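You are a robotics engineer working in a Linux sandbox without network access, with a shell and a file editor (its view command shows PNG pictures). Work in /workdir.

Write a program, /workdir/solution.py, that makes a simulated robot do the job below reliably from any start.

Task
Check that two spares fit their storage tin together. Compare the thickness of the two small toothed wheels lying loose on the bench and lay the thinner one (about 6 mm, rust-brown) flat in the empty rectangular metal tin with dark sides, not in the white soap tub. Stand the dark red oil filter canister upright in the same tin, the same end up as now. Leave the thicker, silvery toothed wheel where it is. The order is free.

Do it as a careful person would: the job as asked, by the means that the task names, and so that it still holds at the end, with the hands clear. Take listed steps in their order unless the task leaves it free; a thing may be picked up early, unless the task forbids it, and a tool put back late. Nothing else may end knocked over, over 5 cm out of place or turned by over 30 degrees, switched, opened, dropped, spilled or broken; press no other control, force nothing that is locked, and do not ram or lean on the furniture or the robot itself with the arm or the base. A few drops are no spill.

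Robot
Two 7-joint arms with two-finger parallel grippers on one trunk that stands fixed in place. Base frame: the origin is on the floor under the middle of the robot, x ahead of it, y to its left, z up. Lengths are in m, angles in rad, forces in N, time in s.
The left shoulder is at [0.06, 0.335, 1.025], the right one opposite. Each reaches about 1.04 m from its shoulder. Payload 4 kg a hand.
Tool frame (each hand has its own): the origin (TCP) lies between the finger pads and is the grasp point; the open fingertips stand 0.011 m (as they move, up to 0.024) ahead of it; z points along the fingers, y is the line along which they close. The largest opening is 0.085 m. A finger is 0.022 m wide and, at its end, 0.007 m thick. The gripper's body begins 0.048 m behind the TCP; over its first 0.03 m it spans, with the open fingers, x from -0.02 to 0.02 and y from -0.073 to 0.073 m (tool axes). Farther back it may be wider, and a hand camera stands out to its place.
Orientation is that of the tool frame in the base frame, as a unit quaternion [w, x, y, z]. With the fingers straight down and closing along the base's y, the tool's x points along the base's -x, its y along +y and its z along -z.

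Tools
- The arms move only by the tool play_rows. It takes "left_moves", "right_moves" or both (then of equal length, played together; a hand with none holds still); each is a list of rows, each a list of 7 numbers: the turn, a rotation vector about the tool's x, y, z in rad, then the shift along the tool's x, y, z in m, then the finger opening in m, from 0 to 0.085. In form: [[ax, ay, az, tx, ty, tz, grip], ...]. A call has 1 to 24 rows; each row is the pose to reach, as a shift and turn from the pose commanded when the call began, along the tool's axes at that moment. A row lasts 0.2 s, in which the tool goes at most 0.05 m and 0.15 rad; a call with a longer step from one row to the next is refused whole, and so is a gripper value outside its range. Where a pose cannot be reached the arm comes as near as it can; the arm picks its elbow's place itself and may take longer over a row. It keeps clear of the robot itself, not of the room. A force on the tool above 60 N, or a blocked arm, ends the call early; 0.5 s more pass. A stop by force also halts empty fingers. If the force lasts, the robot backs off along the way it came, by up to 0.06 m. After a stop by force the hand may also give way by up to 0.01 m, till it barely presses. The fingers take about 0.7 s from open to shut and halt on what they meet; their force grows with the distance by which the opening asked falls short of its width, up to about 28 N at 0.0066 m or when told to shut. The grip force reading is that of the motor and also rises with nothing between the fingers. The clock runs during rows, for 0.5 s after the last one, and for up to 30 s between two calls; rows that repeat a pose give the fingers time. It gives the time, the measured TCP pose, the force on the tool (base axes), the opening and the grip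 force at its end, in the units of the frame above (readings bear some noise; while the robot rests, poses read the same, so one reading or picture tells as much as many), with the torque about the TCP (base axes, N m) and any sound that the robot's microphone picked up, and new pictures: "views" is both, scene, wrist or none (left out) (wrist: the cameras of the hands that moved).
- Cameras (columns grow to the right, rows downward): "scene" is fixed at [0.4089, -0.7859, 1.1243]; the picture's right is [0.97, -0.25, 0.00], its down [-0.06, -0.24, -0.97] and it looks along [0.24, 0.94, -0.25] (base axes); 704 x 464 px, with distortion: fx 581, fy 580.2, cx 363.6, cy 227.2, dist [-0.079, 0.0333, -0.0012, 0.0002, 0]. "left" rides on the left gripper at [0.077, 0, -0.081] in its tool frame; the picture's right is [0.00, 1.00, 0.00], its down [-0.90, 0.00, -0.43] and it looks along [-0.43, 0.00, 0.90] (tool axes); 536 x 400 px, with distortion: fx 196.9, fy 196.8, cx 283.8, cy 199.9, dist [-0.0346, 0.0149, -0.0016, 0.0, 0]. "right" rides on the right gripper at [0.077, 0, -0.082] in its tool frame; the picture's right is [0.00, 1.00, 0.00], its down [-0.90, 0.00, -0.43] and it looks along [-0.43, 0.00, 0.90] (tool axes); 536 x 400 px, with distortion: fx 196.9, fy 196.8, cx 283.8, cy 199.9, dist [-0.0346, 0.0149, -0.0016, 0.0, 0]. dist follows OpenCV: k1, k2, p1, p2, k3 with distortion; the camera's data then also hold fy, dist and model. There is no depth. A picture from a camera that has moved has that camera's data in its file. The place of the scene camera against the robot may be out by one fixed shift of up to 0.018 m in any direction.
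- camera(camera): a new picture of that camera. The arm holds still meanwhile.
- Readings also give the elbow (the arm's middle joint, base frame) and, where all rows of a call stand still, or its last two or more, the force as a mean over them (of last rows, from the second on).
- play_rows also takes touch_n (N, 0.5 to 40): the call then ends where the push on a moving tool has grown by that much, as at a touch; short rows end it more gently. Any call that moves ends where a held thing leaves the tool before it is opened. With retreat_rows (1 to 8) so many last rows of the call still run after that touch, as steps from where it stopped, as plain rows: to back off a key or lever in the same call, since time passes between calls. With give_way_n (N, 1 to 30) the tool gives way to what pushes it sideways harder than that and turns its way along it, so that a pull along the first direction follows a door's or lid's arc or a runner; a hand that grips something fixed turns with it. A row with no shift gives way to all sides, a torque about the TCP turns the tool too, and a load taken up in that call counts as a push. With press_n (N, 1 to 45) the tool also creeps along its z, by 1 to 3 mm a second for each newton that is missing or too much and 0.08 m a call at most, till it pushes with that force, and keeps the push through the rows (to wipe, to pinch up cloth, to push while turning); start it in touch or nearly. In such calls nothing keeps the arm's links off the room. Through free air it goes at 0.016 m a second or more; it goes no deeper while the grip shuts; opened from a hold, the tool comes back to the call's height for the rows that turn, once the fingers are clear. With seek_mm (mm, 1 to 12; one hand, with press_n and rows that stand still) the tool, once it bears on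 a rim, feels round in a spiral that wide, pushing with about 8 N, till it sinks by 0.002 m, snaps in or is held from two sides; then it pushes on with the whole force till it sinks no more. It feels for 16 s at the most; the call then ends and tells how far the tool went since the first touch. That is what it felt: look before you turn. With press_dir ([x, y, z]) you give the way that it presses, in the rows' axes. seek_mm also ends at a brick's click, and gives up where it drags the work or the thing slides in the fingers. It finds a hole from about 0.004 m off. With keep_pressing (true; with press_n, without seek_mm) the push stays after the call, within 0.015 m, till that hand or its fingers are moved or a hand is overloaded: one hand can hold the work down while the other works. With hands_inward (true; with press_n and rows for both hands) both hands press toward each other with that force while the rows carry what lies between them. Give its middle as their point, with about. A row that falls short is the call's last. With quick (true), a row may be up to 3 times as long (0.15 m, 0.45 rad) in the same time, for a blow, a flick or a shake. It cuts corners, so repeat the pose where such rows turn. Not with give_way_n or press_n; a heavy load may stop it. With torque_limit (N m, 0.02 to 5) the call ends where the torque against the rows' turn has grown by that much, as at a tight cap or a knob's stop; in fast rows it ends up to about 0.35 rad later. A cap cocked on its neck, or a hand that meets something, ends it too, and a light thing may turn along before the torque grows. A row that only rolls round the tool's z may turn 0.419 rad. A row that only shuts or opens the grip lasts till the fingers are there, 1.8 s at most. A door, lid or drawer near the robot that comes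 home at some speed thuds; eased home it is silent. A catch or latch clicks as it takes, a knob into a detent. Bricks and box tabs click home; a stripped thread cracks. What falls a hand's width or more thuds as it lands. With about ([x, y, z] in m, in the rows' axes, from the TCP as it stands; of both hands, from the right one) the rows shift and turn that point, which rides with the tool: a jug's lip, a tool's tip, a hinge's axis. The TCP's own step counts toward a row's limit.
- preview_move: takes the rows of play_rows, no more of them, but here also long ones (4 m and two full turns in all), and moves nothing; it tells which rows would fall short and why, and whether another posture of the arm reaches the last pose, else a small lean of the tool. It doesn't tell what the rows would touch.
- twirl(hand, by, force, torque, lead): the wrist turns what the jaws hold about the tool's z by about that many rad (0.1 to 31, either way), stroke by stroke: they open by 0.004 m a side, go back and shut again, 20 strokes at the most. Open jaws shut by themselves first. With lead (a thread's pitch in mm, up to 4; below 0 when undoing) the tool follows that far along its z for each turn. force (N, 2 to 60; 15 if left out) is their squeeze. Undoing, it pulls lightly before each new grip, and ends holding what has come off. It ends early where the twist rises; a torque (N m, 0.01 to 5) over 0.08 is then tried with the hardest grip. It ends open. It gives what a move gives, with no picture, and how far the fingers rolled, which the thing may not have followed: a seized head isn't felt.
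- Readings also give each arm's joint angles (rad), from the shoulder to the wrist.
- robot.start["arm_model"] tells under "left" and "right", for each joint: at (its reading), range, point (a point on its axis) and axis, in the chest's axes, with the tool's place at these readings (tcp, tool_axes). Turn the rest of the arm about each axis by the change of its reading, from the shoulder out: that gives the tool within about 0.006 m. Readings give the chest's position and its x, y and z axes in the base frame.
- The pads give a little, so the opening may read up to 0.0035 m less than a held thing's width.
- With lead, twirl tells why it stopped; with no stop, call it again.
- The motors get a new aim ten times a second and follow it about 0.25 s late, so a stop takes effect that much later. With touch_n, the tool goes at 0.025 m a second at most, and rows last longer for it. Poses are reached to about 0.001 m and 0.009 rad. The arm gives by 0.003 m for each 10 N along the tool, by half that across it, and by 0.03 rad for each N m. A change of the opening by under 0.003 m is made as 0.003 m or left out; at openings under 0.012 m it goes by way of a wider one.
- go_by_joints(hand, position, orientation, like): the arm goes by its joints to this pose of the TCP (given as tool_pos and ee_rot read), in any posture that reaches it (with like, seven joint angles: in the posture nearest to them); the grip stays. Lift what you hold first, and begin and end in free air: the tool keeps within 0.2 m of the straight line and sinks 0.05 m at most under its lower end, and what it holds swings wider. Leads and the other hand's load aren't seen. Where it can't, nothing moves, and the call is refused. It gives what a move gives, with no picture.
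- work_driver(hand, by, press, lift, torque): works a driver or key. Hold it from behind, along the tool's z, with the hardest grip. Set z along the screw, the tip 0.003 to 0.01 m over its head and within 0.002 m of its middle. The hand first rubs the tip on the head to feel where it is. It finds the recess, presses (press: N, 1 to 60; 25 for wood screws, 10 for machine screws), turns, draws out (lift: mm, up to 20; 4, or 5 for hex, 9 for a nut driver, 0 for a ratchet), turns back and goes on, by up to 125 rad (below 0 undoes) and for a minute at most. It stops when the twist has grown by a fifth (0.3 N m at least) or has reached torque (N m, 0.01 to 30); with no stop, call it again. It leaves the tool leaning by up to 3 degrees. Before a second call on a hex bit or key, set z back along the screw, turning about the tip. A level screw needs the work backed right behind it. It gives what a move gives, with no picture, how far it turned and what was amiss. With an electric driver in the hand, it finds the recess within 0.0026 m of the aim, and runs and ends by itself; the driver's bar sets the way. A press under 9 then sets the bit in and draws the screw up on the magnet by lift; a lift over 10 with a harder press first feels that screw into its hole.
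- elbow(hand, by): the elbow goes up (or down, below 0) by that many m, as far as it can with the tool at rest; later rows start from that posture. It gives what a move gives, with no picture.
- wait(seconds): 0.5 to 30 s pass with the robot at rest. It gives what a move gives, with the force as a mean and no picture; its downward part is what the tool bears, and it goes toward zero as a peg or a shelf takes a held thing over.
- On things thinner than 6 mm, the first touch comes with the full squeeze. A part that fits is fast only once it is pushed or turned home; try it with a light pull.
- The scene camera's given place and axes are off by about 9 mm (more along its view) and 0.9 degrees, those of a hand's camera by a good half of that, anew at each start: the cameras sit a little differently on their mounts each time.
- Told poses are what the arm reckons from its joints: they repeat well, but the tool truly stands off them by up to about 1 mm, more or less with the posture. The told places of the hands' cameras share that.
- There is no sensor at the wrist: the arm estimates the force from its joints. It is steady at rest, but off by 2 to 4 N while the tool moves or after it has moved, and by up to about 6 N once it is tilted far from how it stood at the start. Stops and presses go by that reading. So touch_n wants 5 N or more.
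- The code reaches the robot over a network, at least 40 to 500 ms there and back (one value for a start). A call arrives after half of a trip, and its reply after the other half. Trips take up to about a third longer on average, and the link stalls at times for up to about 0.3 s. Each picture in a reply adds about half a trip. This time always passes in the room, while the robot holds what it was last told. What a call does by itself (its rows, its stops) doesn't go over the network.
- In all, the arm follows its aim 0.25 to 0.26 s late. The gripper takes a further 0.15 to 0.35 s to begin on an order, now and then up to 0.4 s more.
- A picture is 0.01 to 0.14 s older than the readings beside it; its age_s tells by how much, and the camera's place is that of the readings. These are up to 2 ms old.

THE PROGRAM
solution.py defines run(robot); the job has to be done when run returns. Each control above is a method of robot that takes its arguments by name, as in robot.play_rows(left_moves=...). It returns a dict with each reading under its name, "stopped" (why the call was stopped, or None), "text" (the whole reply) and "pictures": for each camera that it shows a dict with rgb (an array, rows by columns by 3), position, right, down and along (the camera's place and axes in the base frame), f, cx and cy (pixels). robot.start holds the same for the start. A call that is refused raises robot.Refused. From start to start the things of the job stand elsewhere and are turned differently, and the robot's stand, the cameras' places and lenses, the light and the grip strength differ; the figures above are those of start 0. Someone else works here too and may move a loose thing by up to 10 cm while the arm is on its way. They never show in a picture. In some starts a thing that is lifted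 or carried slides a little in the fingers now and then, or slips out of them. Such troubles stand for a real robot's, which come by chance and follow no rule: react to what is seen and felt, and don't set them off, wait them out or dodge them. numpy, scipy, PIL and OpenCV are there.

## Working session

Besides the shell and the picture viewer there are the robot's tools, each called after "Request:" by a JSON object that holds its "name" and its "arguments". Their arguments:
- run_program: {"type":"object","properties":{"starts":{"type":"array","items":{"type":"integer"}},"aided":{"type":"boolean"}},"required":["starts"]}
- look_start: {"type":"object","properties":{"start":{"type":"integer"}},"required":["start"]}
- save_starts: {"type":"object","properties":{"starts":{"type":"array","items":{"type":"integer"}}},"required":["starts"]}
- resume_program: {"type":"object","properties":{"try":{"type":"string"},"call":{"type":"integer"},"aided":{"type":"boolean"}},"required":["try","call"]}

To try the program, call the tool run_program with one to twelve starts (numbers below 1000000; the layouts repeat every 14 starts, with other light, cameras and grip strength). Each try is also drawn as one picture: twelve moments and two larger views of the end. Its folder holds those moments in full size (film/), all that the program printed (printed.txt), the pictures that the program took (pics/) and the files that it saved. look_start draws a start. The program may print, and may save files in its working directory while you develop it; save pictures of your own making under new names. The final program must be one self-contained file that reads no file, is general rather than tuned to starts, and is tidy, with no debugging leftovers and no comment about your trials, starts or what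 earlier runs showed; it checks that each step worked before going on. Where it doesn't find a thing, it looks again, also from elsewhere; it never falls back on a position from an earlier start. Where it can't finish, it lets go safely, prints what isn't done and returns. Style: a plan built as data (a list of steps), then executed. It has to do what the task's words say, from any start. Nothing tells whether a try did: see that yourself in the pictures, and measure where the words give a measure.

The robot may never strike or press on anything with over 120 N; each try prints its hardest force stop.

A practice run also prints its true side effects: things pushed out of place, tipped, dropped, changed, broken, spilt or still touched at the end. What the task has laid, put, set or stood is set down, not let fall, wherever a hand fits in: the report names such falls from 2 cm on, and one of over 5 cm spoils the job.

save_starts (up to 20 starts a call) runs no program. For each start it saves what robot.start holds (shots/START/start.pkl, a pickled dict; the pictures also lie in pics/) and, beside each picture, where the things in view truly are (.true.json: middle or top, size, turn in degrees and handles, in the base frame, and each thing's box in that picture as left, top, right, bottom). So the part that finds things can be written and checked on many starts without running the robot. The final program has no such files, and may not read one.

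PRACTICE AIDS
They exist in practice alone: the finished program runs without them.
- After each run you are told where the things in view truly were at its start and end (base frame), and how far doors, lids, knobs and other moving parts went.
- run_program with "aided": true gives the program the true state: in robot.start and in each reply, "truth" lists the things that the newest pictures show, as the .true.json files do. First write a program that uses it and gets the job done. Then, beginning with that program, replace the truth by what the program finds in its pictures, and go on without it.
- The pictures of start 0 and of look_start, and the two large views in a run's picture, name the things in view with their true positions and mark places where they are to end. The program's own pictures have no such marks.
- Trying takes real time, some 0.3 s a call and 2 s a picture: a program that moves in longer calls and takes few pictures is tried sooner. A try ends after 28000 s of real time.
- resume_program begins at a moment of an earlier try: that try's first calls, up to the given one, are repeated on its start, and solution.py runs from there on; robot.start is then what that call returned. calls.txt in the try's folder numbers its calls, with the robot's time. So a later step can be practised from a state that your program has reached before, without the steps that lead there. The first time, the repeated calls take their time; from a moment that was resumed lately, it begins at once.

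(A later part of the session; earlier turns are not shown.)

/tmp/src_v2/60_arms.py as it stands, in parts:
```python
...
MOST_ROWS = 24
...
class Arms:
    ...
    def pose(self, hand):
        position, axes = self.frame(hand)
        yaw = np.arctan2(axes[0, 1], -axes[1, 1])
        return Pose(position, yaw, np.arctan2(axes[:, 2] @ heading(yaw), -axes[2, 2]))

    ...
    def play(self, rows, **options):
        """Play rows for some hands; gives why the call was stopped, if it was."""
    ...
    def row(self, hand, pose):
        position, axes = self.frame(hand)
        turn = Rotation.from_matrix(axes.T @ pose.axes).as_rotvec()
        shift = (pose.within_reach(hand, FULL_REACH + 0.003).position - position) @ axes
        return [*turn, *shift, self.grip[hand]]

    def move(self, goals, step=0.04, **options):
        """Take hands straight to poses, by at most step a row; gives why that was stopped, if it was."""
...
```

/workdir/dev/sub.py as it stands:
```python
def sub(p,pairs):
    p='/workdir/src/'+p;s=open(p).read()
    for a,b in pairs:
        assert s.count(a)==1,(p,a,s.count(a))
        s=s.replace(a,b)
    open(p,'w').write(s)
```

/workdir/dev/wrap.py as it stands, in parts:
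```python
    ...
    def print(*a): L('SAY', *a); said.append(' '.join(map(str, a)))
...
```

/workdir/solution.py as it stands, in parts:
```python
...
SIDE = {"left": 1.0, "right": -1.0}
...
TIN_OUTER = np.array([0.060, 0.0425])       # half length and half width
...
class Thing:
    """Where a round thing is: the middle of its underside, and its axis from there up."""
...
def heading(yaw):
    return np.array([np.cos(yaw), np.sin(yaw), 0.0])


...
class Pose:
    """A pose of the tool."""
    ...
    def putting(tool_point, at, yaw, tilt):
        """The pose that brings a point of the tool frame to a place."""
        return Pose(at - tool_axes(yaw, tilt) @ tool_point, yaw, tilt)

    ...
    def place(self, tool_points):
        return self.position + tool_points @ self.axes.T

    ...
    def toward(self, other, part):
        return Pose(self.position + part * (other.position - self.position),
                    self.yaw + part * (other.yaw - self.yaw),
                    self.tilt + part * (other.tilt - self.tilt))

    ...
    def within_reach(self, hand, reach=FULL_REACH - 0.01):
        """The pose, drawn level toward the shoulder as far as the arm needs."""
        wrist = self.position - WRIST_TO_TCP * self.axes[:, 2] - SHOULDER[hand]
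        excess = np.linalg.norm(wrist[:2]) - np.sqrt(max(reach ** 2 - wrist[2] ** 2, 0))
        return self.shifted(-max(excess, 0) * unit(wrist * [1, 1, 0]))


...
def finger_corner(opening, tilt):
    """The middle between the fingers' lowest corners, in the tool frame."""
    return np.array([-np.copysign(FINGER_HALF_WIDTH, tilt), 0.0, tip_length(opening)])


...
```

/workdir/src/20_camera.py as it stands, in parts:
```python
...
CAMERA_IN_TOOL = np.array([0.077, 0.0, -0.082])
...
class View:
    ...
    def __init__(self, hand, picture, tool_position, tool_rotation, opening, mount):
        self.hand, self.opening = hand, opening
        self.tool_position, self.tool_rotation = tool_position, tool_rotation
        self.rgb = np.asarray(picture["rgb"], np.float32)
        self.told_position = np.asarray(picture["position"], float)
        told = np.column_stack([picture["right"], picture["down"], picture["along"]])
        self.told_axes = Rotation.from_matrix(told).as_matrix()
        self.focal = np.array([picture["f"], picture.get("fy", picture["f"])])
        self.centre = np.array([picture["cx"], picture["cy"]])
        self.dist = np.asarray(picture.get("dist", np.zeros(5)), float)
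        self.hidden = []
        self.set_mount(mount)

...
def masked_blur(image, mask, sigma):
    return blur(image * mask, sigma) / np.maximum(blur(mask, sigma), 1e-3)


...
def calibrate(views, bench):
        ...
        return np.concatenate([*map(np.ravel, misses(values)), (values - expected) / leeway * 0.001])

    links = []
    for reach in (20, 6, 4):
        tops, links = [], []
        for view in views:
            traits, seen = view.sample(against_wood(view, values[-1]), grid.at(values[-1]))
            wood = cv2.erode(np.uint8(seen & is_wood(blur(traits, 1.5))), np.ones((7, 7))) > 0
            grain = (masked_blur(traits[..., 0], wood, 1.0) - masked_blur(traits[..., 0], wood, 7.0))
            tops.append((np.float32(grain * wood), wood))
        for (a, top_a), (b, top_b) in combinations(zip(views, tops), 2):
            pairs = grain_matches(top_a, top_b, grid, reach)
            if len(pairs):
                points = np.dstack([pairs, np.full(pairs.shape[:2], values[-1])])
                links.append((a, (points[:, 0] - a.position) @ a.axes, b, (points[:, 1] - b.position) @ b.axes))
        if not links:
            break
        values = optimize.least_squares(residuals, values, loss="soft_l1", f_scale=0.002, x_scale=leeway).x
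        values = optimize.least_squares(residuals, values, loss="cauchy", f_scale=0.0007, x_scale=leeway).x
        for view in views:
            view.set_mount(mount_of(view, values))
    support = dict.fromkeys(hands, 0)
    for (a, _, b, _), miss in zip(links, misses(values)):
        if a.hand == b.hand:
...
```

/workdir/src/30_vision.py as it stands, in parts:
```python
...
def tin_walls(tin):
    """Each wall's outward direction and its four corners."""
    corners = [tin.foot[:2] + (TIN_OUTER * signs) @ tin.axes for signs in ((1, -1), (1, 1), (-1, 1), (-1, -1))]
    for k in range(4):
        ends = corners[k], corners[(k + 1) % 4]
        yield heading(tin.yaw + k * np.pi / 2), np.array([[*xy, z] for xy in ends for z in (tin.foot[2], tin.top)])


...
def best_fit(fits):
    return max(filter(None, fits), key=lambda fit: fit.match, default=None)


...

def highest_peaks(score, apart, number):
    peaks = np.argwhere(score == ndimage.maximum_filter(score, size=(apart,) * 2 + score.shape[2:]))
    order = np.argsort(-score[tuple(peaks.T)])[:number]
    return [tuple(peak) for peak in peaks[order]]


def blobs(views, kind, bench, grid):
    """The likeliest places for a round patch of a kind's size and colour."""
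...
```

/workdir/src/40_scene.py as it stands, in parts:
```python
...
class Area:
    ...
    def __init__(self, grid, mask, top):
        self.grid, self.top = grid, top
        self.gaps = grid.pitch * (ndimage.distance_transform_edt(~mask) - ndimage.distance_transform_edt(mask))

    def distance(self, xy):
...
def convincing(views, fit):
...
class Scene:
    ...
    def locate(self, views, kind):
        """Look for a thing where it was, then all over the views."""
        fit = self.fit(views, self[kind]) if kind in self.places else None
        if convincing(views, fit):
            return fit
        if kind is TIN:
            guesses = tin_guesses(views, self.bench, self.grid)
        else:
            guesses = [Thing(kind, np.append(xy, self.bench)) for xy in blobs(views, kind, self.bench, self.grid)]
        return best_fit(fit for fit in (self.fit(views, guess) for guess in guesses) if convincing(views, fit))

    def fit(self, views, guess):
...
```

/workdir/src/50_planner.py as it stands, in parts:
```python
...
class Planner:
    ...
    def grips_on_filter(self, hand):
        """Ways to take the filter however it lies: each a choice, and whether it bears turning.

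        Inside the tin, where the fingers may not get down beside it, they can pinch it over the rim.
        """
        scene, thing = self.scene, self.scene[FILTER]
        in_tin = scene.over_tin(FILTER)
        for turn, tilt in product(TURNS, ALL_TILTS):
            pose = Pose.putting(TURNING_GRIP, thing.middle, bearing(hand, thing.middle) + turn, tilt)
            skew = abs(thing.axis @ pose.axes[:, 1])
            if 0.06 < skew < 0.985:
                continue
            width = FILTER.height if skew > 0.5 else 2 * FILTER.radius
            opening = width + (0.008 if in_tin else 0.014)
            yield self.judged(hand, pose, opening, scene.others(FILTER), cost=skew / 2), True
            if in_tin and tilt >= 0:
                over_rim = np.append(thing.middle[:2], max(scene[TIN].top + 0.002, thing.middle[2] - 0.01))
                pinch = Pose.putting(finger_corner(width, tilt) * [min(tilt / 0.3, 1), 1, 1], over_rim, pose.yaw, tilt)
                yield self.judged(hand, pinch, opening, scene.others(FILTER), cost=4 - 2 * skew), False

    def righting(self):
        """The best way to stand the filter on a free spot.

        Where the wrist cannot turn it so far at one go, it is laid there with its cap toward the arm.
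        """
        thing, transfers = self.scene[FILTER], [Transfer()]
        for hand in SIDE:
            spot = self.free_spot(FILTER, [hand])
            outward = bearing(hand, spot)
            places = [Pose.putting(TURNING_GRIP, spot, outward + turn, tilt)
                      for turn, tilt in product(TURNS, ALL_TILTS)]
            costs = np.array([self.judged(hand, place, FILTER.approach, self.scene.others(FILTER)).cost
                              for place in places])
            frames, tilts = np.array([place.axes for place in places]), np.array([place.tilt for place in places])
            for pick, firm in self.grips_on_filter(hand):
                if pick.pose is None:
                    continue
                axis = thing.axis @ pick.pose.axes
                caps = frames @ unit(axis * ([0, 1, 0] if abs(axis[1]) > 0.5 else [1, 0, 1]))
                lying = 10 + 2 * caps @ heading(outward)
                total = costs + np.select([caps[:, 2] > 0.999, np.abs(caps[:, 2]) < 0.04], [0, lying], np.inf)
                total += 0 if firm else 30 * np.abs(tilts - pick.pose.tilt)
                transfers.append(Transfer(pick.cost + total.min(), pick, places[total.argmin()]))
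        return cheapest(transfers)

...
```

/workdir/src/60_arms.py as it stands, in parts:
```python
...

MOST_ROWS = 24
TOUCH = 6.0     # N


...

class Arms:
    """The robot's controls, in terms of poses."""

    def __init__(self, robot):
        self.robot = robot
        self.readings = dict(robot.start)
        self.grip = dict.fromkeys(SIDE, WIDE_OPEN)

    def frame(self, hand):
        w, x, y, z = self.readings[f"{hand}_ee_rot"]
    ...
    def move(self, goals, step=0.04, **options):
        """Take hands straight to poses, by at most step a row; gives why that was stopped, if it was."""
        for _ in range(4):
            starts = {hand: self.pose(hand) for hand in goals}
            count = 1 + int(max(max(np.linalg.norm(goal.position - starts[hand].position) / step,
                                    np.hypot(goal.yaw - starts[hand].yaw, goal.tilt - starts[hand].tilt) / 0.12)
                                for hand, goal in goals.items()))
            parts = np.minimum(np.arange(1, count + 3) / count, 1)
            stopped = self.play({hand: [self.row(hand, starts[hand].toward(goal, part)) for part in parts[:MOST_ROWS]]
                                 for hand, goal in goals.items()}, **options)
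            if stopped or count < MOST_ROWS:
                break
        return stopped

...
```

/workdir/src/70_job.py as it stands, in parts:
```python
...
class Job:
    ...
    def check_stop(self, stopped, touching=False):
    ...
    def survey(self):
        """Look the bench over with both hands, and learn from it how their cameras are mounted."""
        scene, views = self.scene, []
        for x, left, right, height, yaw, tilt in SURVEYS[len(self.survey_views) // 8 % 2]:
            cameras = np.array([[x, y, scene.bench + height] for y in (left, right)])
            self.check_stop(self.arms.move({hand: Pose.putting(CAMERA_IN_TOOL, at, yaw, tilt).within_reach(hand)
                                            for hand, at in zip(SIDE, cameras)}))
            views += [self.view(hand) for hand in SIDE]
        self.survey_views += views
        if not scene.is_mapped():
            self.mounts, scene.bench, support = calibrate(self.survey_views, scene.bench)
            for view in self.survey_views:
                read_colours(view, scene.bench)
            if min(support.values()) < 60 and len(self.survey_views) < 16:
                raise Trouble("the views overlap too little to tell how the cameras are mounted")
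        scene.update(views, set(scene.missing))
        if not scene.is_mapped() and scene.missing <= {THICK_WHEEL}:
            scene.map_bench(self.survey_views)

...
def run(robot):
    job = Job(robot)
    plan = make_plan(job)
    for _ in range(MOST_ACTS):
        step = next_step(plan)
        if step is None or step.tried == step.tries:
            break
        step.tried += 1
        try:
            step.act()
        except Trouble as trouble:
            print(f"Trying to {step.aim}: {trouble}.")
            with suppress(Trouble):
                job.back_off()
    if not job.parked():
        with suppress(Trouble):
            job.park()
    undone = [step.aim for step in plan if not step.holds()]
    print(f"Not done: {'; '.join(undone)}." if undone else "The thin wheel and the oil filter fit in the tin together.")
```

```bash
cd /workdir/dev && python - <<'E'
from sub import sub
sub('20_camera.py',[
("        self.hidden = []\n",""),
("""                links.append((a, (points[:, 0] - a.position) @ a.axes, b, (points[:, 1] - b.position) @ b.axes))
""","""                rays_a, rays_b = (points[:, 0] - a.position) @ a.axes, (points[:, 1] - b.position) @ b.axes
                links.append((a, rays_a, b, rays_b))
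"""),
("grain = (masked_blur(traits[..., 0], wood, 1.0) - masked_blur(traits[..., 0], wood, 7.0))","grain = masked_blur(traits[..., 0], wood, 1.0) - masked_blur(traits[..., 0], wood, 7.0)"),
])
sub('30_vision.py',[
("""    corners = [tin.foot[:2] + (TIN_OUTER * signs) @ tin.axes for signs in ((1, -1), (1, 1), (-1, 1), (-1, -1))]
    for k in range(4):
        ends = corners[k], corners[(k + 1) % 4]
        yield heading(tin.yaw + k * np.pi / 2), np.array([[*xy, z] for xy in ends for z in (tin.foot[2], tin.top)])
""","""    corners = tin.foot[:2] + (TIN_OUTER * [(1, -1), (1, 1), (-1, 1), (-1, -1)]) @ tin.axes
    for k in range(4):
        wall = [[*corners[end], z] for end in (k, (k + 1) % 4) for z in (tin.foot[2], tin.top)]
        yield heading(tin.yaw + k * np.pi / 2), np.array(wall)
"""),
("def highest_peaks(score, apart, number):\n    peaks = np.argwhere(score == ndimage.maximum_filter(score, size=(apart,) * 2 + score.shape[2:]))",
 "def highest_peaks(score, spacing, number):\n    peaks = np.argwhere(score == ndimage.maximum_filter(score, size=spacing))"),
])
sub('40_scene.py',[
("""        self.gaps = grid.pitch * (ndimage.distance_transform_edt(~mask) - ndimage.distance_transform_edt(mask))
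""","""        outside, inside = ndimage.distance_transform_edt(~mask), ndimage.distance_transform_edt(mask)
        self.gaps = grid.pitch * (outside - inside)
"""),
("""            guesses = [Thing(kind, np.append(xy, self.bench)) for xy in blobs(views, kind, self.bench, self.grid)]
        return best_fit(fit for fit in (self.fit(views, guess) for guess in guesses) if convincing(views, fit))
""","""            spots = blobs(views, kind, self.bench, self.grid)
            guesses = [Thing(kind, np.append(xy, self.bench)) for xy in spots]
        fits = [self.fit(views, guess) for guess in guesses]
        return best_fit(fit for fit in fits if convincing(views, fit))
"""),
])
sub('50_planner.py',[
("""                pinch = Pose.putting(finger_corner(width, tilt) * [min(tilt / 0.3, 1), 1, 1], over_rim, pose.yaw, tilt)
""","""                tip = finger_corner(width, tilt) * [min(tilt / 0.3, 1), 1, 1]
                pinch = Pose.putting(tip, over_rim, pose.yaw, tilt)
"""),
("""            frames, tilts = np.array([place.axes for place in places]), np.array([place.tilt for place in places])
""","""            frames = np.array([place.axes for place in places])
            tilts = np.array([place.tilt for place in places])
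"""),
])
sub('60_arms.py',[
("""            count = 1 + int(max(max(np.linalg.norm(goal.position - starts[hand].position) / step,
                                    np.hypot(goal.yaw - starts[hand].yaw, goal.tilt - starts[hand].tilt) / 0.12)
                                for hand, goal in goals.items()))
            parts = np.minimum(np.arange(1, count + 3) / count, 1)
            stopped = self.play({hand: [self.row(hand, starts[hand].toward(goal, part)) for part in parts[:MOST_ROWS]]
                                 for hand, goal in goals.items()}, **options)
""","""            count = max(rows_between(starts[hand], goal, step) for hand, goal in goals.items())
            parts = np.minimum(np.arange(1, count + 3) / count, 1)[:MOST_ROWS]
            stopped = self.play({hand: [self.row(hand, starts[hand].toward(goal, part)) for part in parts]
                                 for hand, goal in goals.items()}, **options)
"""),
("""class Arms:
""","""def rows_between(start, goal, step):
    turn = np.hypot(goal.yaw - start.yaw, goal.tilt - start.tilt)
    return 1 + int(max(np.linalg.norm(goal.position - start.position) / step, turn / TURN_PER_ROW))


class Arms:
"""),
("MOST_ROWS = 24\n","MOST_ROWS = 24\nTURN_PER_ROW = 0.12\n"),
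])
sub('70_job.py',[
("""            cameras = np.array([[x, y, scene.bench + height] for y in (left, right)])
            self.check_stop(self.arms.move({hand: Pose.putting(CAMERA_IN_TOOL, at, yaw, tilt).within_reach(hand)
                                            for hand, at in zip(SIDE, cameras)}))
""","""            cameras = np.array([[x, y, scene.bench + height] for y in (left, right)])
            poses = {hand: Pose.putting(CAMERA_IN_TOOL, at, yaw, tilt).within_reach(hand)
                     for hand, at in zip(SIDE, cameras)}
            self.check_stop(self.arms.move(poses))
"""),
("""        except Trouble as trouble:
            print(f"Trying to""","""        except Exception as trouble:    # whatever went wrong, a load has to be set down
            print(f"Trying to"""),
("""    print(f"Not done: {'; '.join(undone)}." if undone else "The thin wheel and the oil filter fit in the tin together.")
""","""    if undone:
        print(f"Not done: {'; '.join(undone)}.")
    else:
        print("The thin wheel and the oil filter fit in the tin together.")
"""),
])
E
cd /workdir && dev/build.sh final && awk 'length>110{print FILENAME":"FNR": "length}' src/*.py; python -c "import solution"; grep -n "highest_peaks" solution.py
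```

```text
1680 solution.py
659:def highest_peaks(score, spacing, number):
673:    return [grid.xy[peak] for peak in highest_peaks(score, int(2 * radius), 4) if score[peak] > 0.15]
737:            for peak in highest_peaks(score, 25, 4) if score[peak] > 0.2]
```

Request:
{"name": "run_program", "arguments": {"starts": [100,101,102,103,104,105,106,107,108,109,110,111]}}

```text
start 100: the program ran to its end; ended at 169 s after 90 calls; force stops 0; side effects: none; picture: runs/017_start100/film.png
truly, at the start (base frame, m): old sprocket middle [0.703, -0.165, 0.803], turned 159.0 degrees; bolt tray top [0.852, -0.054, 0.804], turned 180.0 degrees; used oil filter middle [0.892, 0.289, 0.828], turned 49.0 degrees
truly, at the end (base frame, m): old sprocket middle [0.872, -0.048, 0.807], turned -158.0 degrees; bolt tray top [0.852, -0.054, 0.804], turned 180.0 degrees; used oil filter middle [0.822, -0.066, 0.832], turned 24.0 degrees
truly, parts that move: left bench drawer slides from 0 (shut) to 330 (open) mm: 0 at the start, 0 to 0 on the way, 0 at the end; thirteenth length of the rear tyre bead turns from 0 (shut) to 85 (open) degrees: -0 at the start, -0 to -0 on the way, -0 at the end; fourteenth length of the rear tyre bead turns from 0 (shut) to 85 (open) degrees: -0 at the start, -0 to -0 on the way, -0 at the end; twelfth length of the rear tyre bead turns from 0 (shut) to 85 (open) degrees: -0 at the start, -0 to -0 on the way, -0 at the end; fifteenth length of the rear tyre bead turns from 0 (shut) to 85 (open) degrees: -0 at the start, -0 to -0 on the way, -0 at the end
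The brown wheel is about 6 mm thick, the silvery one about 12 mm.
Trying to lay the thin wheel flat in the tin: the thin wheel is not where it was.
The thin wheel and the oil filter fit in the tin together.

start 101: the program ran to its end; ended at 161 s after 85 calls; force stops 0; side effects: none; picture: runs/017_start101/film.png
truly, at the start (base frame, m): old sprocket middle [0.72, -0.18, 0.803], turned -100.0 degrees; bolt tray top [0.847, 0.239, 0.804], turned -175.0 degrees; used oil filter middle [0.771, 0.098, 0.828], turned -161.0 degrees; tin of bolts middle [0.847, 0.239, 0.814], turned -175.0 degrees
truly, at the end (base frame, m): old sprocket middle [0.867, 0.237, 0.807], turned -106.0 degrees; bolt tray top [0.847, 0.239, 0.804], turned -175.0 degrees; used oil filter middle [0.816, 0.25, 0.832], turned -144.0 degrees
truly, parts that move: left bench drawer slides from 0 (shut) to 330 (open) mm: 0 at the start, 0 to 0 on the way, 0 at the end; thirteenth length of the rear tyre bead turns from 0 (shut) to 85 (open) degrees: -0 at the start, -0 to -0 on the way, -0 at the end; fourteenth length of the rear tyre bead turns from 0 (shut) to 85 (open) degrees: -0 at the start, -0 to -0 on the way, -0 at the end; twelfth length of the rear tyre bead turns from 0 (shut) to 85 (open) degrees: -0 at the start, -0 to -0 on the way, -0 at the end
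The brown wheel is about 6 mm thick, the silvery one about 12 mm.
Trying to stand the filter upright in the tin: the oil filter is not where it was.
The thin wheel and the oil filter fit in the tin together.

start 102: the program ran to its end; ended at 166 s after 76 calls; force stops 0; side effects: none; picture: runs/017_start102/film.png
truly, at the start (base frame, m): old sprocket middle [0.742, -0.289, 0.803], turned 31.0 degrees; bolt tray top [0.822, 0.093, 0.804], turned 85.0 degrees; used oil filter middle [0.809, 0.241, 0.828], turned 94.0 degrees; gear wheel middle [0.75, -0.02, 0.806], turned -90.0 degrees
truly, at the end (base frame, m): old sprocket middle [0.836, 0.106, 0.807], turned 40.0 degrees; bolt tray top [0.822, 0.093, 0.804], turned 85.0 degrees; used oil filter middle [0.807, 0.064, 0.832], turned 81.0 degrees
truly, parts that move: fourteenth length of the rear tyre bead turns from 0 (shut) to 85 (open) degrees: -0 at the start, -0 to -0 on the way, -0 at the end; left bench drawer slides from 0 (shut) to 330 (open) mm: 0 at the start, 0 to 0 on the way, 0 at the end; thirteenth length of the rear tyre bead turns from 0 (shut) to 85 (open) degrees: -0 at the start, -0 to -0 on the way, -0 at the end; right bench drawer slides from 0 (shut) to 330 (open) mm: 0 at the start, 0 to 0 on the way, 0 at the end; fifteenth length of the rear tyre bead turns from 0 (shut) to 85 (open) degrees: -0 at the start, -0 to -0 on the way, -0 at the end
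The brown wheel is about 5 mm thick, the silvery one about 12 mm.
The thin wheel and the oil filter fit in the tin together.

start 103: the program ran to its end; ended at 157 s after 74 calls; force stops 0; side effects: none; picture: runs/017_start103/film.png
truly, at the start (base frame, m): old sprocket middle [0.655, -0.367, 0.803], turned -119.0 degrees; bolt tray top [0.771, -0.052, 0.804], turned -49.0 degrees; used oil filter middle [0.673, 0.167, 0.828], turned -9.0 degrees; gear wheel middle [0.65, -0.07, 0.806], turned -90.0 degrees
truly, at the end (base frame, m): old sprocket middle [0.77, -0.034, 0.807], turned -84.0 degrees; bolt tray top [0.771, -0.052, 0.804], turned -49.0 degrees; used oil filter middle [0.782, -0.083, 0.832], turned -29.0 degrees
truly, parts that move: fourteenth length of the rear tyre bead turns from 0 (shut) to 85 (open) degrees: -0 at the start, -0 to -0 on the way, -0 at the end; thirteenth length of the rear tyre bead turns from 0 (shut) to 85 (open) degrees: -0 at the start, -0 to -0 on the way, -0 at the end; fifteenth length of the rear tyre bead turns from 0 (shut) to 85 (open) degrees: -0 at the start, -0 to -0 on the way, -0 at the end; left bench drawer slides from 0 (shut) to 330 (open) mm: 0 at the start, 0 to 0 on the way, 0 at the end; twelfth length of the rear tyre bead turns from 0 (shut) to 85 (open) degrees: -0 at the start, -0 to -0 on the way, -0 at the end; right bench drawer slides from 0 (shut) to 330 (open) mm: 0 at the start, 0 to 0 on the way, 0 at the end
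The brown wheel is about 6 mm thick, the silvery one about 12 mm.
The thin wheel and the oil filter fit in the tin together.

start 104: the program ran to its end; ended at 251 s after 144 calls; force stops 0; side effects: none; picture: runs/017_start104/film.png
truly, at the start (base frame, m): old sprocket middle [0.723, -0.316, 0.803], turned 171.0 degrees; bolt tray top [0.808, 0.12, 0.804], turned 122.0 degrees; used oil filter middle [0.863, 0.242, 0.828], turned -137.0 degrees; tin of bolts middle [0.808, 0.12, 0.814], turned 122.0 degrees
truly, at the end (base frame, m): old sprocket middle [0.81, 0.14, 0.807], turned -149.0 degrees; bolt tray top [0.808, 0.12, 0.804], turned 122.0 degrees; used oil filter middle [0.815, 0.089, 0.832], turned -147.0 degrees
truly, parts that move: thirteenth length of the rear tyre bead turns from 0 (shut) to 85 (open) degrees: -0 at the start, -0 to -0 on the way, -0 at the end; fourteenth length of the rear tyre bead turns from 0 (shut) to 85 (open) degrees: -0 at the start, -0 to -0 on the way, -0 at the end; left bench drawer slides from 0 (shut) to 330 (open) mm: 0 at the start, 0 to 0 on the way, 0 at the end; twelfth length of the rear tyre bead turns from 0 (shut) to 85 (open) degrees: -0 at the start, -0 to -0 on the way, -0 at the end; fifteenth length of the rear tyre bead turns from 0 (shut) to 85 (open) degrees: -0 at the start, -0 to -0 on the way, -0 at the end; eleventh length of the rear tyre bead turns from 0 (shut) to 85 (open) degrees: -0 at the start, -0 to -0 on the way, -0 at the end; right bench drawer slides from 0 (shut) to 330 (open) mm: 0 at the start, 0 to 0 on the way, 0 at the end; tenth length of the rear tyre bead turns from 0 (shut) to 85 (open) degrees: -0 at the start, -0 to -0 on the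 way, -0 at the end
The brown wheel is about 6 mm thick, the silvery one about 12 mm.
Trying to lay the thin wheel flat in the tin: the thin wheel is not where it was.
Trying to lay the thin wheel flat in the tin: the thin wheel slipped out of the fingers.
Trying to lay the thin wheel flat in the tin: the thin wheel slipped out of the fingers.
Trying to stand the filter upright in the tin: the oil filter slipped out of the fingers.
The thin wheel and the oil filter fit in the tin together.

start 105: the program ran to its end; ended at 175 s after 74 calls; force stops 0; side effects: none; picture: runs/017_start105/film.png
truly, at the start (base frame, m): old sprocket middle [0.733, -0.237, 0.803], turned 122.0 degrees; bolt tray top [0.812, -0.056, 0.804], turned -4.0 degrees; used oil filter middle [0.838, 0.216, 0.828], turned 11.0 degrees
truly, at the end (base frame, m): old sprocket middle [0.793, -0.056, 0.807], turned 151.0 degrees; bolt tray top [0.812, -0.056, 0.804], turned -4.0 degrees; used oil filter middle [0.844, -0.046, 0.832], turned -6.0 degrees
truly, parts that move: fourteenth length of the rear tyre bead turns from 0 (shut) to 85 (open) degrees: -0 at the start, -0 to -0 on the way, -0 at the end; thirteenth length of the rear tyre bead turns from 0 (shut) to 85 (open) degrees: -0 at the start, -0 to -0 on the way, -0 at the end; left bench drawer slides from 0 (shut) to 330 (open) mm: 0 at the start, 0 to 0 on the way, 0 at the end; fifteenth length of the rear tyre bead turns from 0 (shut) to 85 (open) degrees: -0 at the start, -0 to -0 on the way, -0 at the end
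The brown wheel is about 6 mm thick, the silvery one about 12 mm.
The thin wheel and the oil filter fit in the tin together.

start 106: the program ran to its end; ended at 148 s after 76 calls; force stops 0; side effects: none; picture: runs/017_start106/film.png
truly, at the start (base frame, m): old sprocket middle [0.808, -0.338, 0.803], turned -19.0 degrees; bolt tray top [0.838, -0.016, 0.804], turned 79.0 degrees; used oil filter middle [0.69, 0.086, 0.828], turned -61.0 degrees; gear wheel middle [0.7, -0.12, 0.806], turned -90.0 degrees; tin of bolts middle [0.838, -0.016, 0.814], turned 79.0 degrees
truly, at the end (base frame, m): old sprocket middle [0.848, -0.033, 0.807], turned -25.0 degrees; used oil filter middle [0.834, 0.015, 0.832], turned -63.0 degrees
truly, parts that move: thirteenth length of the rear tyre bead turns from 0 (shut) to 85 (open) degrees: -0 at the start, -0 to -0 on the way, -0 at the end; left bench drawer slides from 0 (shut) to 330 (open) mm: 0 at the start, 0 to 0 on the way, 0 at the end; fourteenth length of the rear tyre bead turns from 0 (shut) to 85 (open) degrees: -0 at the start, -0 to -0 on the way, -0 at the end; twelfth length of the rear tyre bead turns from 0 (shut) to 85 (open) degrees: -0 at the start, -0 to -0 on the way, -0 at the end; fifteenth length of the rear tyre bead turns from 0 (shut) to 85 (open) degrees: -0 at the start, -0 to -0 on the way, -0 at the end
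The brown wheel is about 6 mm thick, the silvery one about 10 mm.
The thin wheel and the oil filter fit in the tin together.

start 107: the program ran to its end; ended at 141 s after 76 calls; force stops 0; side effects: none; picture: runs/017_start107/film.png
truly, at the start (base frame, m): old sprocket middle [0.892, -0.347, 0.803], turned 133.0 degrees; bolt tray top [0.767, -0.003, 0.804], turned -83.0 degrees; used oil filter middle [0.852, 0.114, 0.828], turned 167.0 degrees
truly, at the end (base frame, m): old sprocket middle [0.781, -0.016, 0.807], turned 145.0 degrees; bolt tray top [0.767, -0.003, 0.804], turned -83.0 degrees; used oil filter middle [0.752, 0.026, 0.832], turned 158.0 degrees
truly, parts that move: thirteenth length of the rear tyre bead turns from 0 (shut) to 85 (open) degrees: -0 at the start, -0 to -0 on the way, -0 at the end; left bench drawer slides from 0 (shut) to 330 (open) mm: 0 at the start, 0 to 0 on the way, 0 at the end; fourteenth length of the rear tyre bead turns from 0 (shut) to 85 (open) degrees: -0 at the start, -0 to -0 on the way, -0 at the end; twelfth length of the rear tyre bead turns from 0 (shut) to 85 (open) degrees: -0 at the start, -0 to -0 on the way, -0 at the end; fifteenth length of the rear tyre bead turns from 0 (shut) to 85 (open) degrees: -0 at the start, -0 to -0 on the way, -0 at the end; eleventh length of the rear tyre bead turns from 0 (shut) to 85 (open) degrees: -0 at the start, -0 to -0 on the way, -0 at the end; sixteenth length of the rear tyre bead turns from 0 (shut) to 85 (open) degrees: -0 at the start, -0 to -0 on the way, -0 at the end; new inner tube valve pin slides from 0 (shut) to 2 (open) mm: -0 at the start, -0 to -0 on the way, -0 at the end
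The brown wheel is about 6 mm thick, the silvery one about 11 mm.
The thin wheel and the oil filter fit in the tin together.

start 108: the program ran to its end; ended at 156 s after 77 calls; force stops 0; side effects: none; picture: runs/017_start108/film.png
truly, at the start (base frame, m): old sprocket middle [0.89, -0.285, 0.803], turned -92.0 degrees; bolt tray top [0.881, 0.062, 0.804], turned -122.0 degrees; used oil filter middle [0.833, 0.321, 0.828], turned 11.0 degrees; gear wheel middle [0.75, -0.02, 0.806], turned -90.0 degrees
truly, at the end (base frame, m): old sprocket middle [0.865, 0.037, 0.807], turned -37.0 degrees; bolt tray top [0.88, 0.062, 0.804], turned -122.0 degrees; used oil filter middle [0.899, 0.079, 0.832], turned -4.0 degrees
truly, parts that move: fourteenth length of the rear tyre bead turns from 0 (shut) to 85 (open) degrees: -0 at the start, -0 to -0 on the way, -0 at the end; left bench drawer slides from 0 (shut) to 330 (open) mm: 0 at the start, 0 to 0 on the way, 0 at the end; thirteenth length of the rear tyre bead turns from 0 (shut) to 85 (open) degrees: -0 at the start, -0 to -0 on the way, -0 at the end; fifteenth length of the rear tyre bead turns from 0 (shut) to 85 (open) degrees: -0 at the start, -0 to -0 on the way, -0 at the end; twelfth length of the rear tyre bead turns from 0 (shut) to 85 (open) degrees: -0 at the start, -0 to -0 on the way, -0 at the end; eleventh length of the rear tyre bead turns from 0 (shut) to 85 (open) degrees: -0 at the start, -0 to -0 on the way, -0 at the end
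The brown wheel is about 6 mm thick, the silvery one about 12 mm.
The thin wheel and the oil filter fit in the tin together.

start 109: the program ran to its end; ended at 151 s after 76 calls; force stops 0; side effects: none; picture: runs/017_start109/film.png
truly, at the start (base frame, m): old sprocket middle [0.655, -0.258, 0.803], turned -152.0 degrees; bolt tray top [0.772, 0.07, 0.804], turned -173.0 degrees; used oil filter middle [0.69, 0.171, 0.828], turned -140.0 degrees
truly, at the end (base frame, m): old sprocket middle [0.758, 0.057, 0.807], turned 176.0 degrees; bolt tray top [0.772, 0.07, 0.804], turned -173.0 degrees; used oil filter middle [0.799, 0.085, 0.832], turned -144.0 degrees
truly, parts that move: thirteenth length of the rear tyre bead turns from 0 (shut) to 85 (open) degrees: -0 at the start, -0 to -0 on the way, -0 at the end; fourteenth length of the rear tyre bead turns from 0 (shut) to 85 (open) degrees: -0 at the start, -0 to -0 on the way, -0 at the end; left bench drawer slides from 0 (shut) to 330 (open) mm: 0 at the start, 0 to 0 on the way, 0 at the end; twelfth length of the rear tyre bead turns from 0 (shut) to 85 (open) degrees: -0 at the start, -0 to -0 on the way, -0 at the end; fifteenth length of the rear tyre bead turns from 0 (shut) to 85 (open) degrees: -0 at the start, -0 to -0 on the way, -0 at the end
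The brown wheel is about 7 mm thick, the silvery one about 12 mm.
The thin wheel and the oil filter fit in the tin together.

start 110: the program ran to its end; ended at 176 s after 90 calls; force stops 0; side effects: none; picture: runs/017_start110/film.png
truly, at the start (base frame, m): old sprocket middle [0.648, 0.013, 0.803], turned -141.0 degrees; bolt tray top [0.717, 0.176, 0.804], turned 32.0 degrees; used oil filter middle [0.65, 0.29, 0.828], turned 45.0 degrees; gear wheel middle [0.65, -0.07, 0.806], turned -90.0 degrees; tin of bolts middle [0.717, 0.176, 0.814], turned 32.0 degrees
truly, at the end (base frame, m): old sprocket middle [0.736, 0.185, 0.807], turned -117.0 degrees; bolt tray top [0.717, 0.176, 0.804], turned 32.0 degrees; used oil filter middle [0.687, 0.17, 0.832], turned 34.0 degrees
truly, parts that move: fourteenth length of the rear tyre bead turns from 0 (shut) to 85 (open) degrees: -0 at the start, -0 to -0 on the way, -0 at the end; thirteenth length of the rear tyre bead turns from 0 (shut) to 85 (open) degrees: -0 at the start, -0 to -0 on the way, -0 at the end; fifteenth length of the rear tyre bead turns from 0 (shut) to 85 (open) degrees: -0 at the start, -0 to -0 on the way, -0 at the end; left bench drawer slides from 0 (shut) to 330 (open) mm: 0 at the start, 0 to 0 on the way, 0 at the end; twelfth length of the rear tyre bead turns from 0 (shut) to 85 (open) degrees: -0 at the start, -0 to -0 on the way, -0 at the end
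The brown wheel is about 7 mm thick, the silvery one about 14 mm.
Trying to lay the thin wheel flat in the tin: the thin wheel is not where it was.
The thin wheel and the oil filter fit in the tin together.

start 111: the program ran to its end; ended at 195 s after 101 calls; force stops 0; side effects: none; picture: runs/017_start111/film.png
truly, at the start (base frame, m): old sprocket middle [0.72, -0.342, 0.803], turned -111.0 degrees; bolt tray top [0.677, 0.04, 0.804], turned -6.0 degrees; used oil filter middle [0.682, 0.228, 0.828], turned -33.0 degrees; gear wheel middle [0.7, -0.07, 0.806], turned -90.0 degrees; tin of bolts middle [0.677, 0.04, 0.814], turned -6.0 degrees
truly, at the end (base frame, m): old sprocket middle [0.657, 0.044, 0.807], turned -70.0 degrees; bolt tray top [0.677, 0.04, 0.804], turned -6.0 degrees; used oil filter middle [0.705, 0.026, 0.832], turned -48.0 degrees
truly, parts that move: fourteenth length of the rear tyre bead turns from 0 (shut) to 85 (open) degrees: -0 at the start, -0 to -0 on the way, -0 at the end; thirteenth length of the rear tyre bead turns from 0 (shut) to 85 (open) degrees: -0 at the start, -0 to -0 on the way, -0 at the end; left bench drawer slides from 0 (shut) to 330 (open) mm: 0 at the start, 0 to 0 on the way, 0 at the end; fifteenth length of the rear tyre bead turns from 0 (shut) to 85 (open) degrees: -0 at the start, -0 to -0 on the way, -0 at the end; twelfth length of the rear tyre bead turns from 0 (shut) to 85 (open) degrees: -0 at the start, -0 to -0 on the way, -0 at the end; sixteenth length of the rear tyre bead turns from 0 (shut) to 85 (open) degrees: -0 at the start, -0 to -0 on the way, -0 at the end; right bench drawer slides from 0 (shut) to 330 (open) mm: 0 at the start, 0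 to 0 on the way, 0 at the end
The brown wheel is about 5 mm thick, the silvery one about 12 mm.
Trying to lay the thin wheel flat in the tin: the thin wheel is not where it was.
The thin wheel and the oil filter fit in the tin together.
```

```bash
cd /workdir && ls runs/017_start104 runs/017_start104/film | head -40; cat runs/017_start104/printed.txt | cut -c1-300; cat > dev/check.py <<'E'
import sys,re,numpy as np
# lines: start tinx tiny yaw wx wy wz fx fy fz
for l in sys.stdin:
    v=l.split()
    if not v: continue
    s=v[0];tx,ty,a,wx,wy,wz,fx,fy,fz=map(float,v[1:])
    a=np.radians(a);A=np.array([[np.cos(a),np.sin(a)],[-np.sin(a),np.cos(a)]])
    w=A@[wx-tx,wy-ty];f=A@[fx-tx,fy-ty]
    g=lambda p:min(0.057-abs(p[0]),0.0395-abs(p[1]))-0.024
    print(s,'wall gap W %.0f F %.0f'%(g(w)*1e3,g(f)*1e3),'between %.0f'%((np.linalg.norm(w-f)-0.048)*1e3),'z',wz,fz)
E
python dev/check.py <<'E'
100 .852 -.054 180 .872 -.048 .807 .822 -.066 .832
101 .847 .239 -175 .867 .237 .807 .816 .25 .832
102 .822 .093 85 .836 .106 .807 .807 .064 .832
103 .771 -.052 -49 .77 -.034 .807 .782 -.083 .832
104 .808 .12 122 .81 .14 .807 .815 .089 .832
105 .812 -.056 -4 .793 -.056 .807 .844 -.046 .832
106 .838 -.016 79 .848 -.033 .807 .834 .015 .832
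107 .767 -.003 -83 .781 -.016 .807 .752 .026 .832
108 .88 .062 -122 .865 .037 .807 .899 .079 .832
109 .772 .07 -173 .758 .057 .807 .799 .085 .832
110 .717 .176 32 .736 .185 .807 .687 .17 .832
111 .677 .04 -6 .657 .044 .807 .705 .026 .832
E
```

```text
runs/017_start104:
calls.txt
film
film.png
pics
printed.txt
solution.py

runs/017_start104/film:
00_0s.png
01_51s.png
02_62s.png
03_81s.png
04_94s.png
05_113s.png
06_126s.png
07_151s.png
08_171s.png
09_202s.png
10_226s.png
11_251s.png
The brown wheel is about 6 mm thick, the silvery one about 12 mm.
Trying to lay the thin wheel flat in the tin: the thin wheel is not where it was.
Trying to lay the thin wheel flat in the tin: the thin wheel slipped out of the fingers.
Trying to lay the thin wheel flat in the tin: the thin wheel slipped out of the fingers.
Trying to stand the filter upright in the tin: the oil filter slipped out of the fingers.
The thin wheel and the oil filter fit in the tin together.
100 wall gap W 10 F 3 between 5 z 0.807 0.832
101 wall gap W 12 F 2 between 5 z 0.807 0.832
102 wall gap W 3 F 3 between 3 z 0.807 0.832
103 wall gap W 4 F 2 between 2 z 0.807 0.832
104 wall gap W 3 F 3 between 3 z 0.807 0.832
105 wall gap W 14 F 2 between 4 z 0.807 0.832
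106 wall gap W 2 F 3 between 2 z 0.807 0.832
107 wall gap W 3 F 2 between 3 z 0.807 0.832
108 wall gap W 4 F 8 between 6 z 0.807 0.832
109 wall gap W 4 F 4 between 2 z 0.807 0.832
110 wall gap W 12 F 4 between 3 z 0.807 0.832
111 wall gap W 13 F 4 between 3 z 0.807 0.832
```

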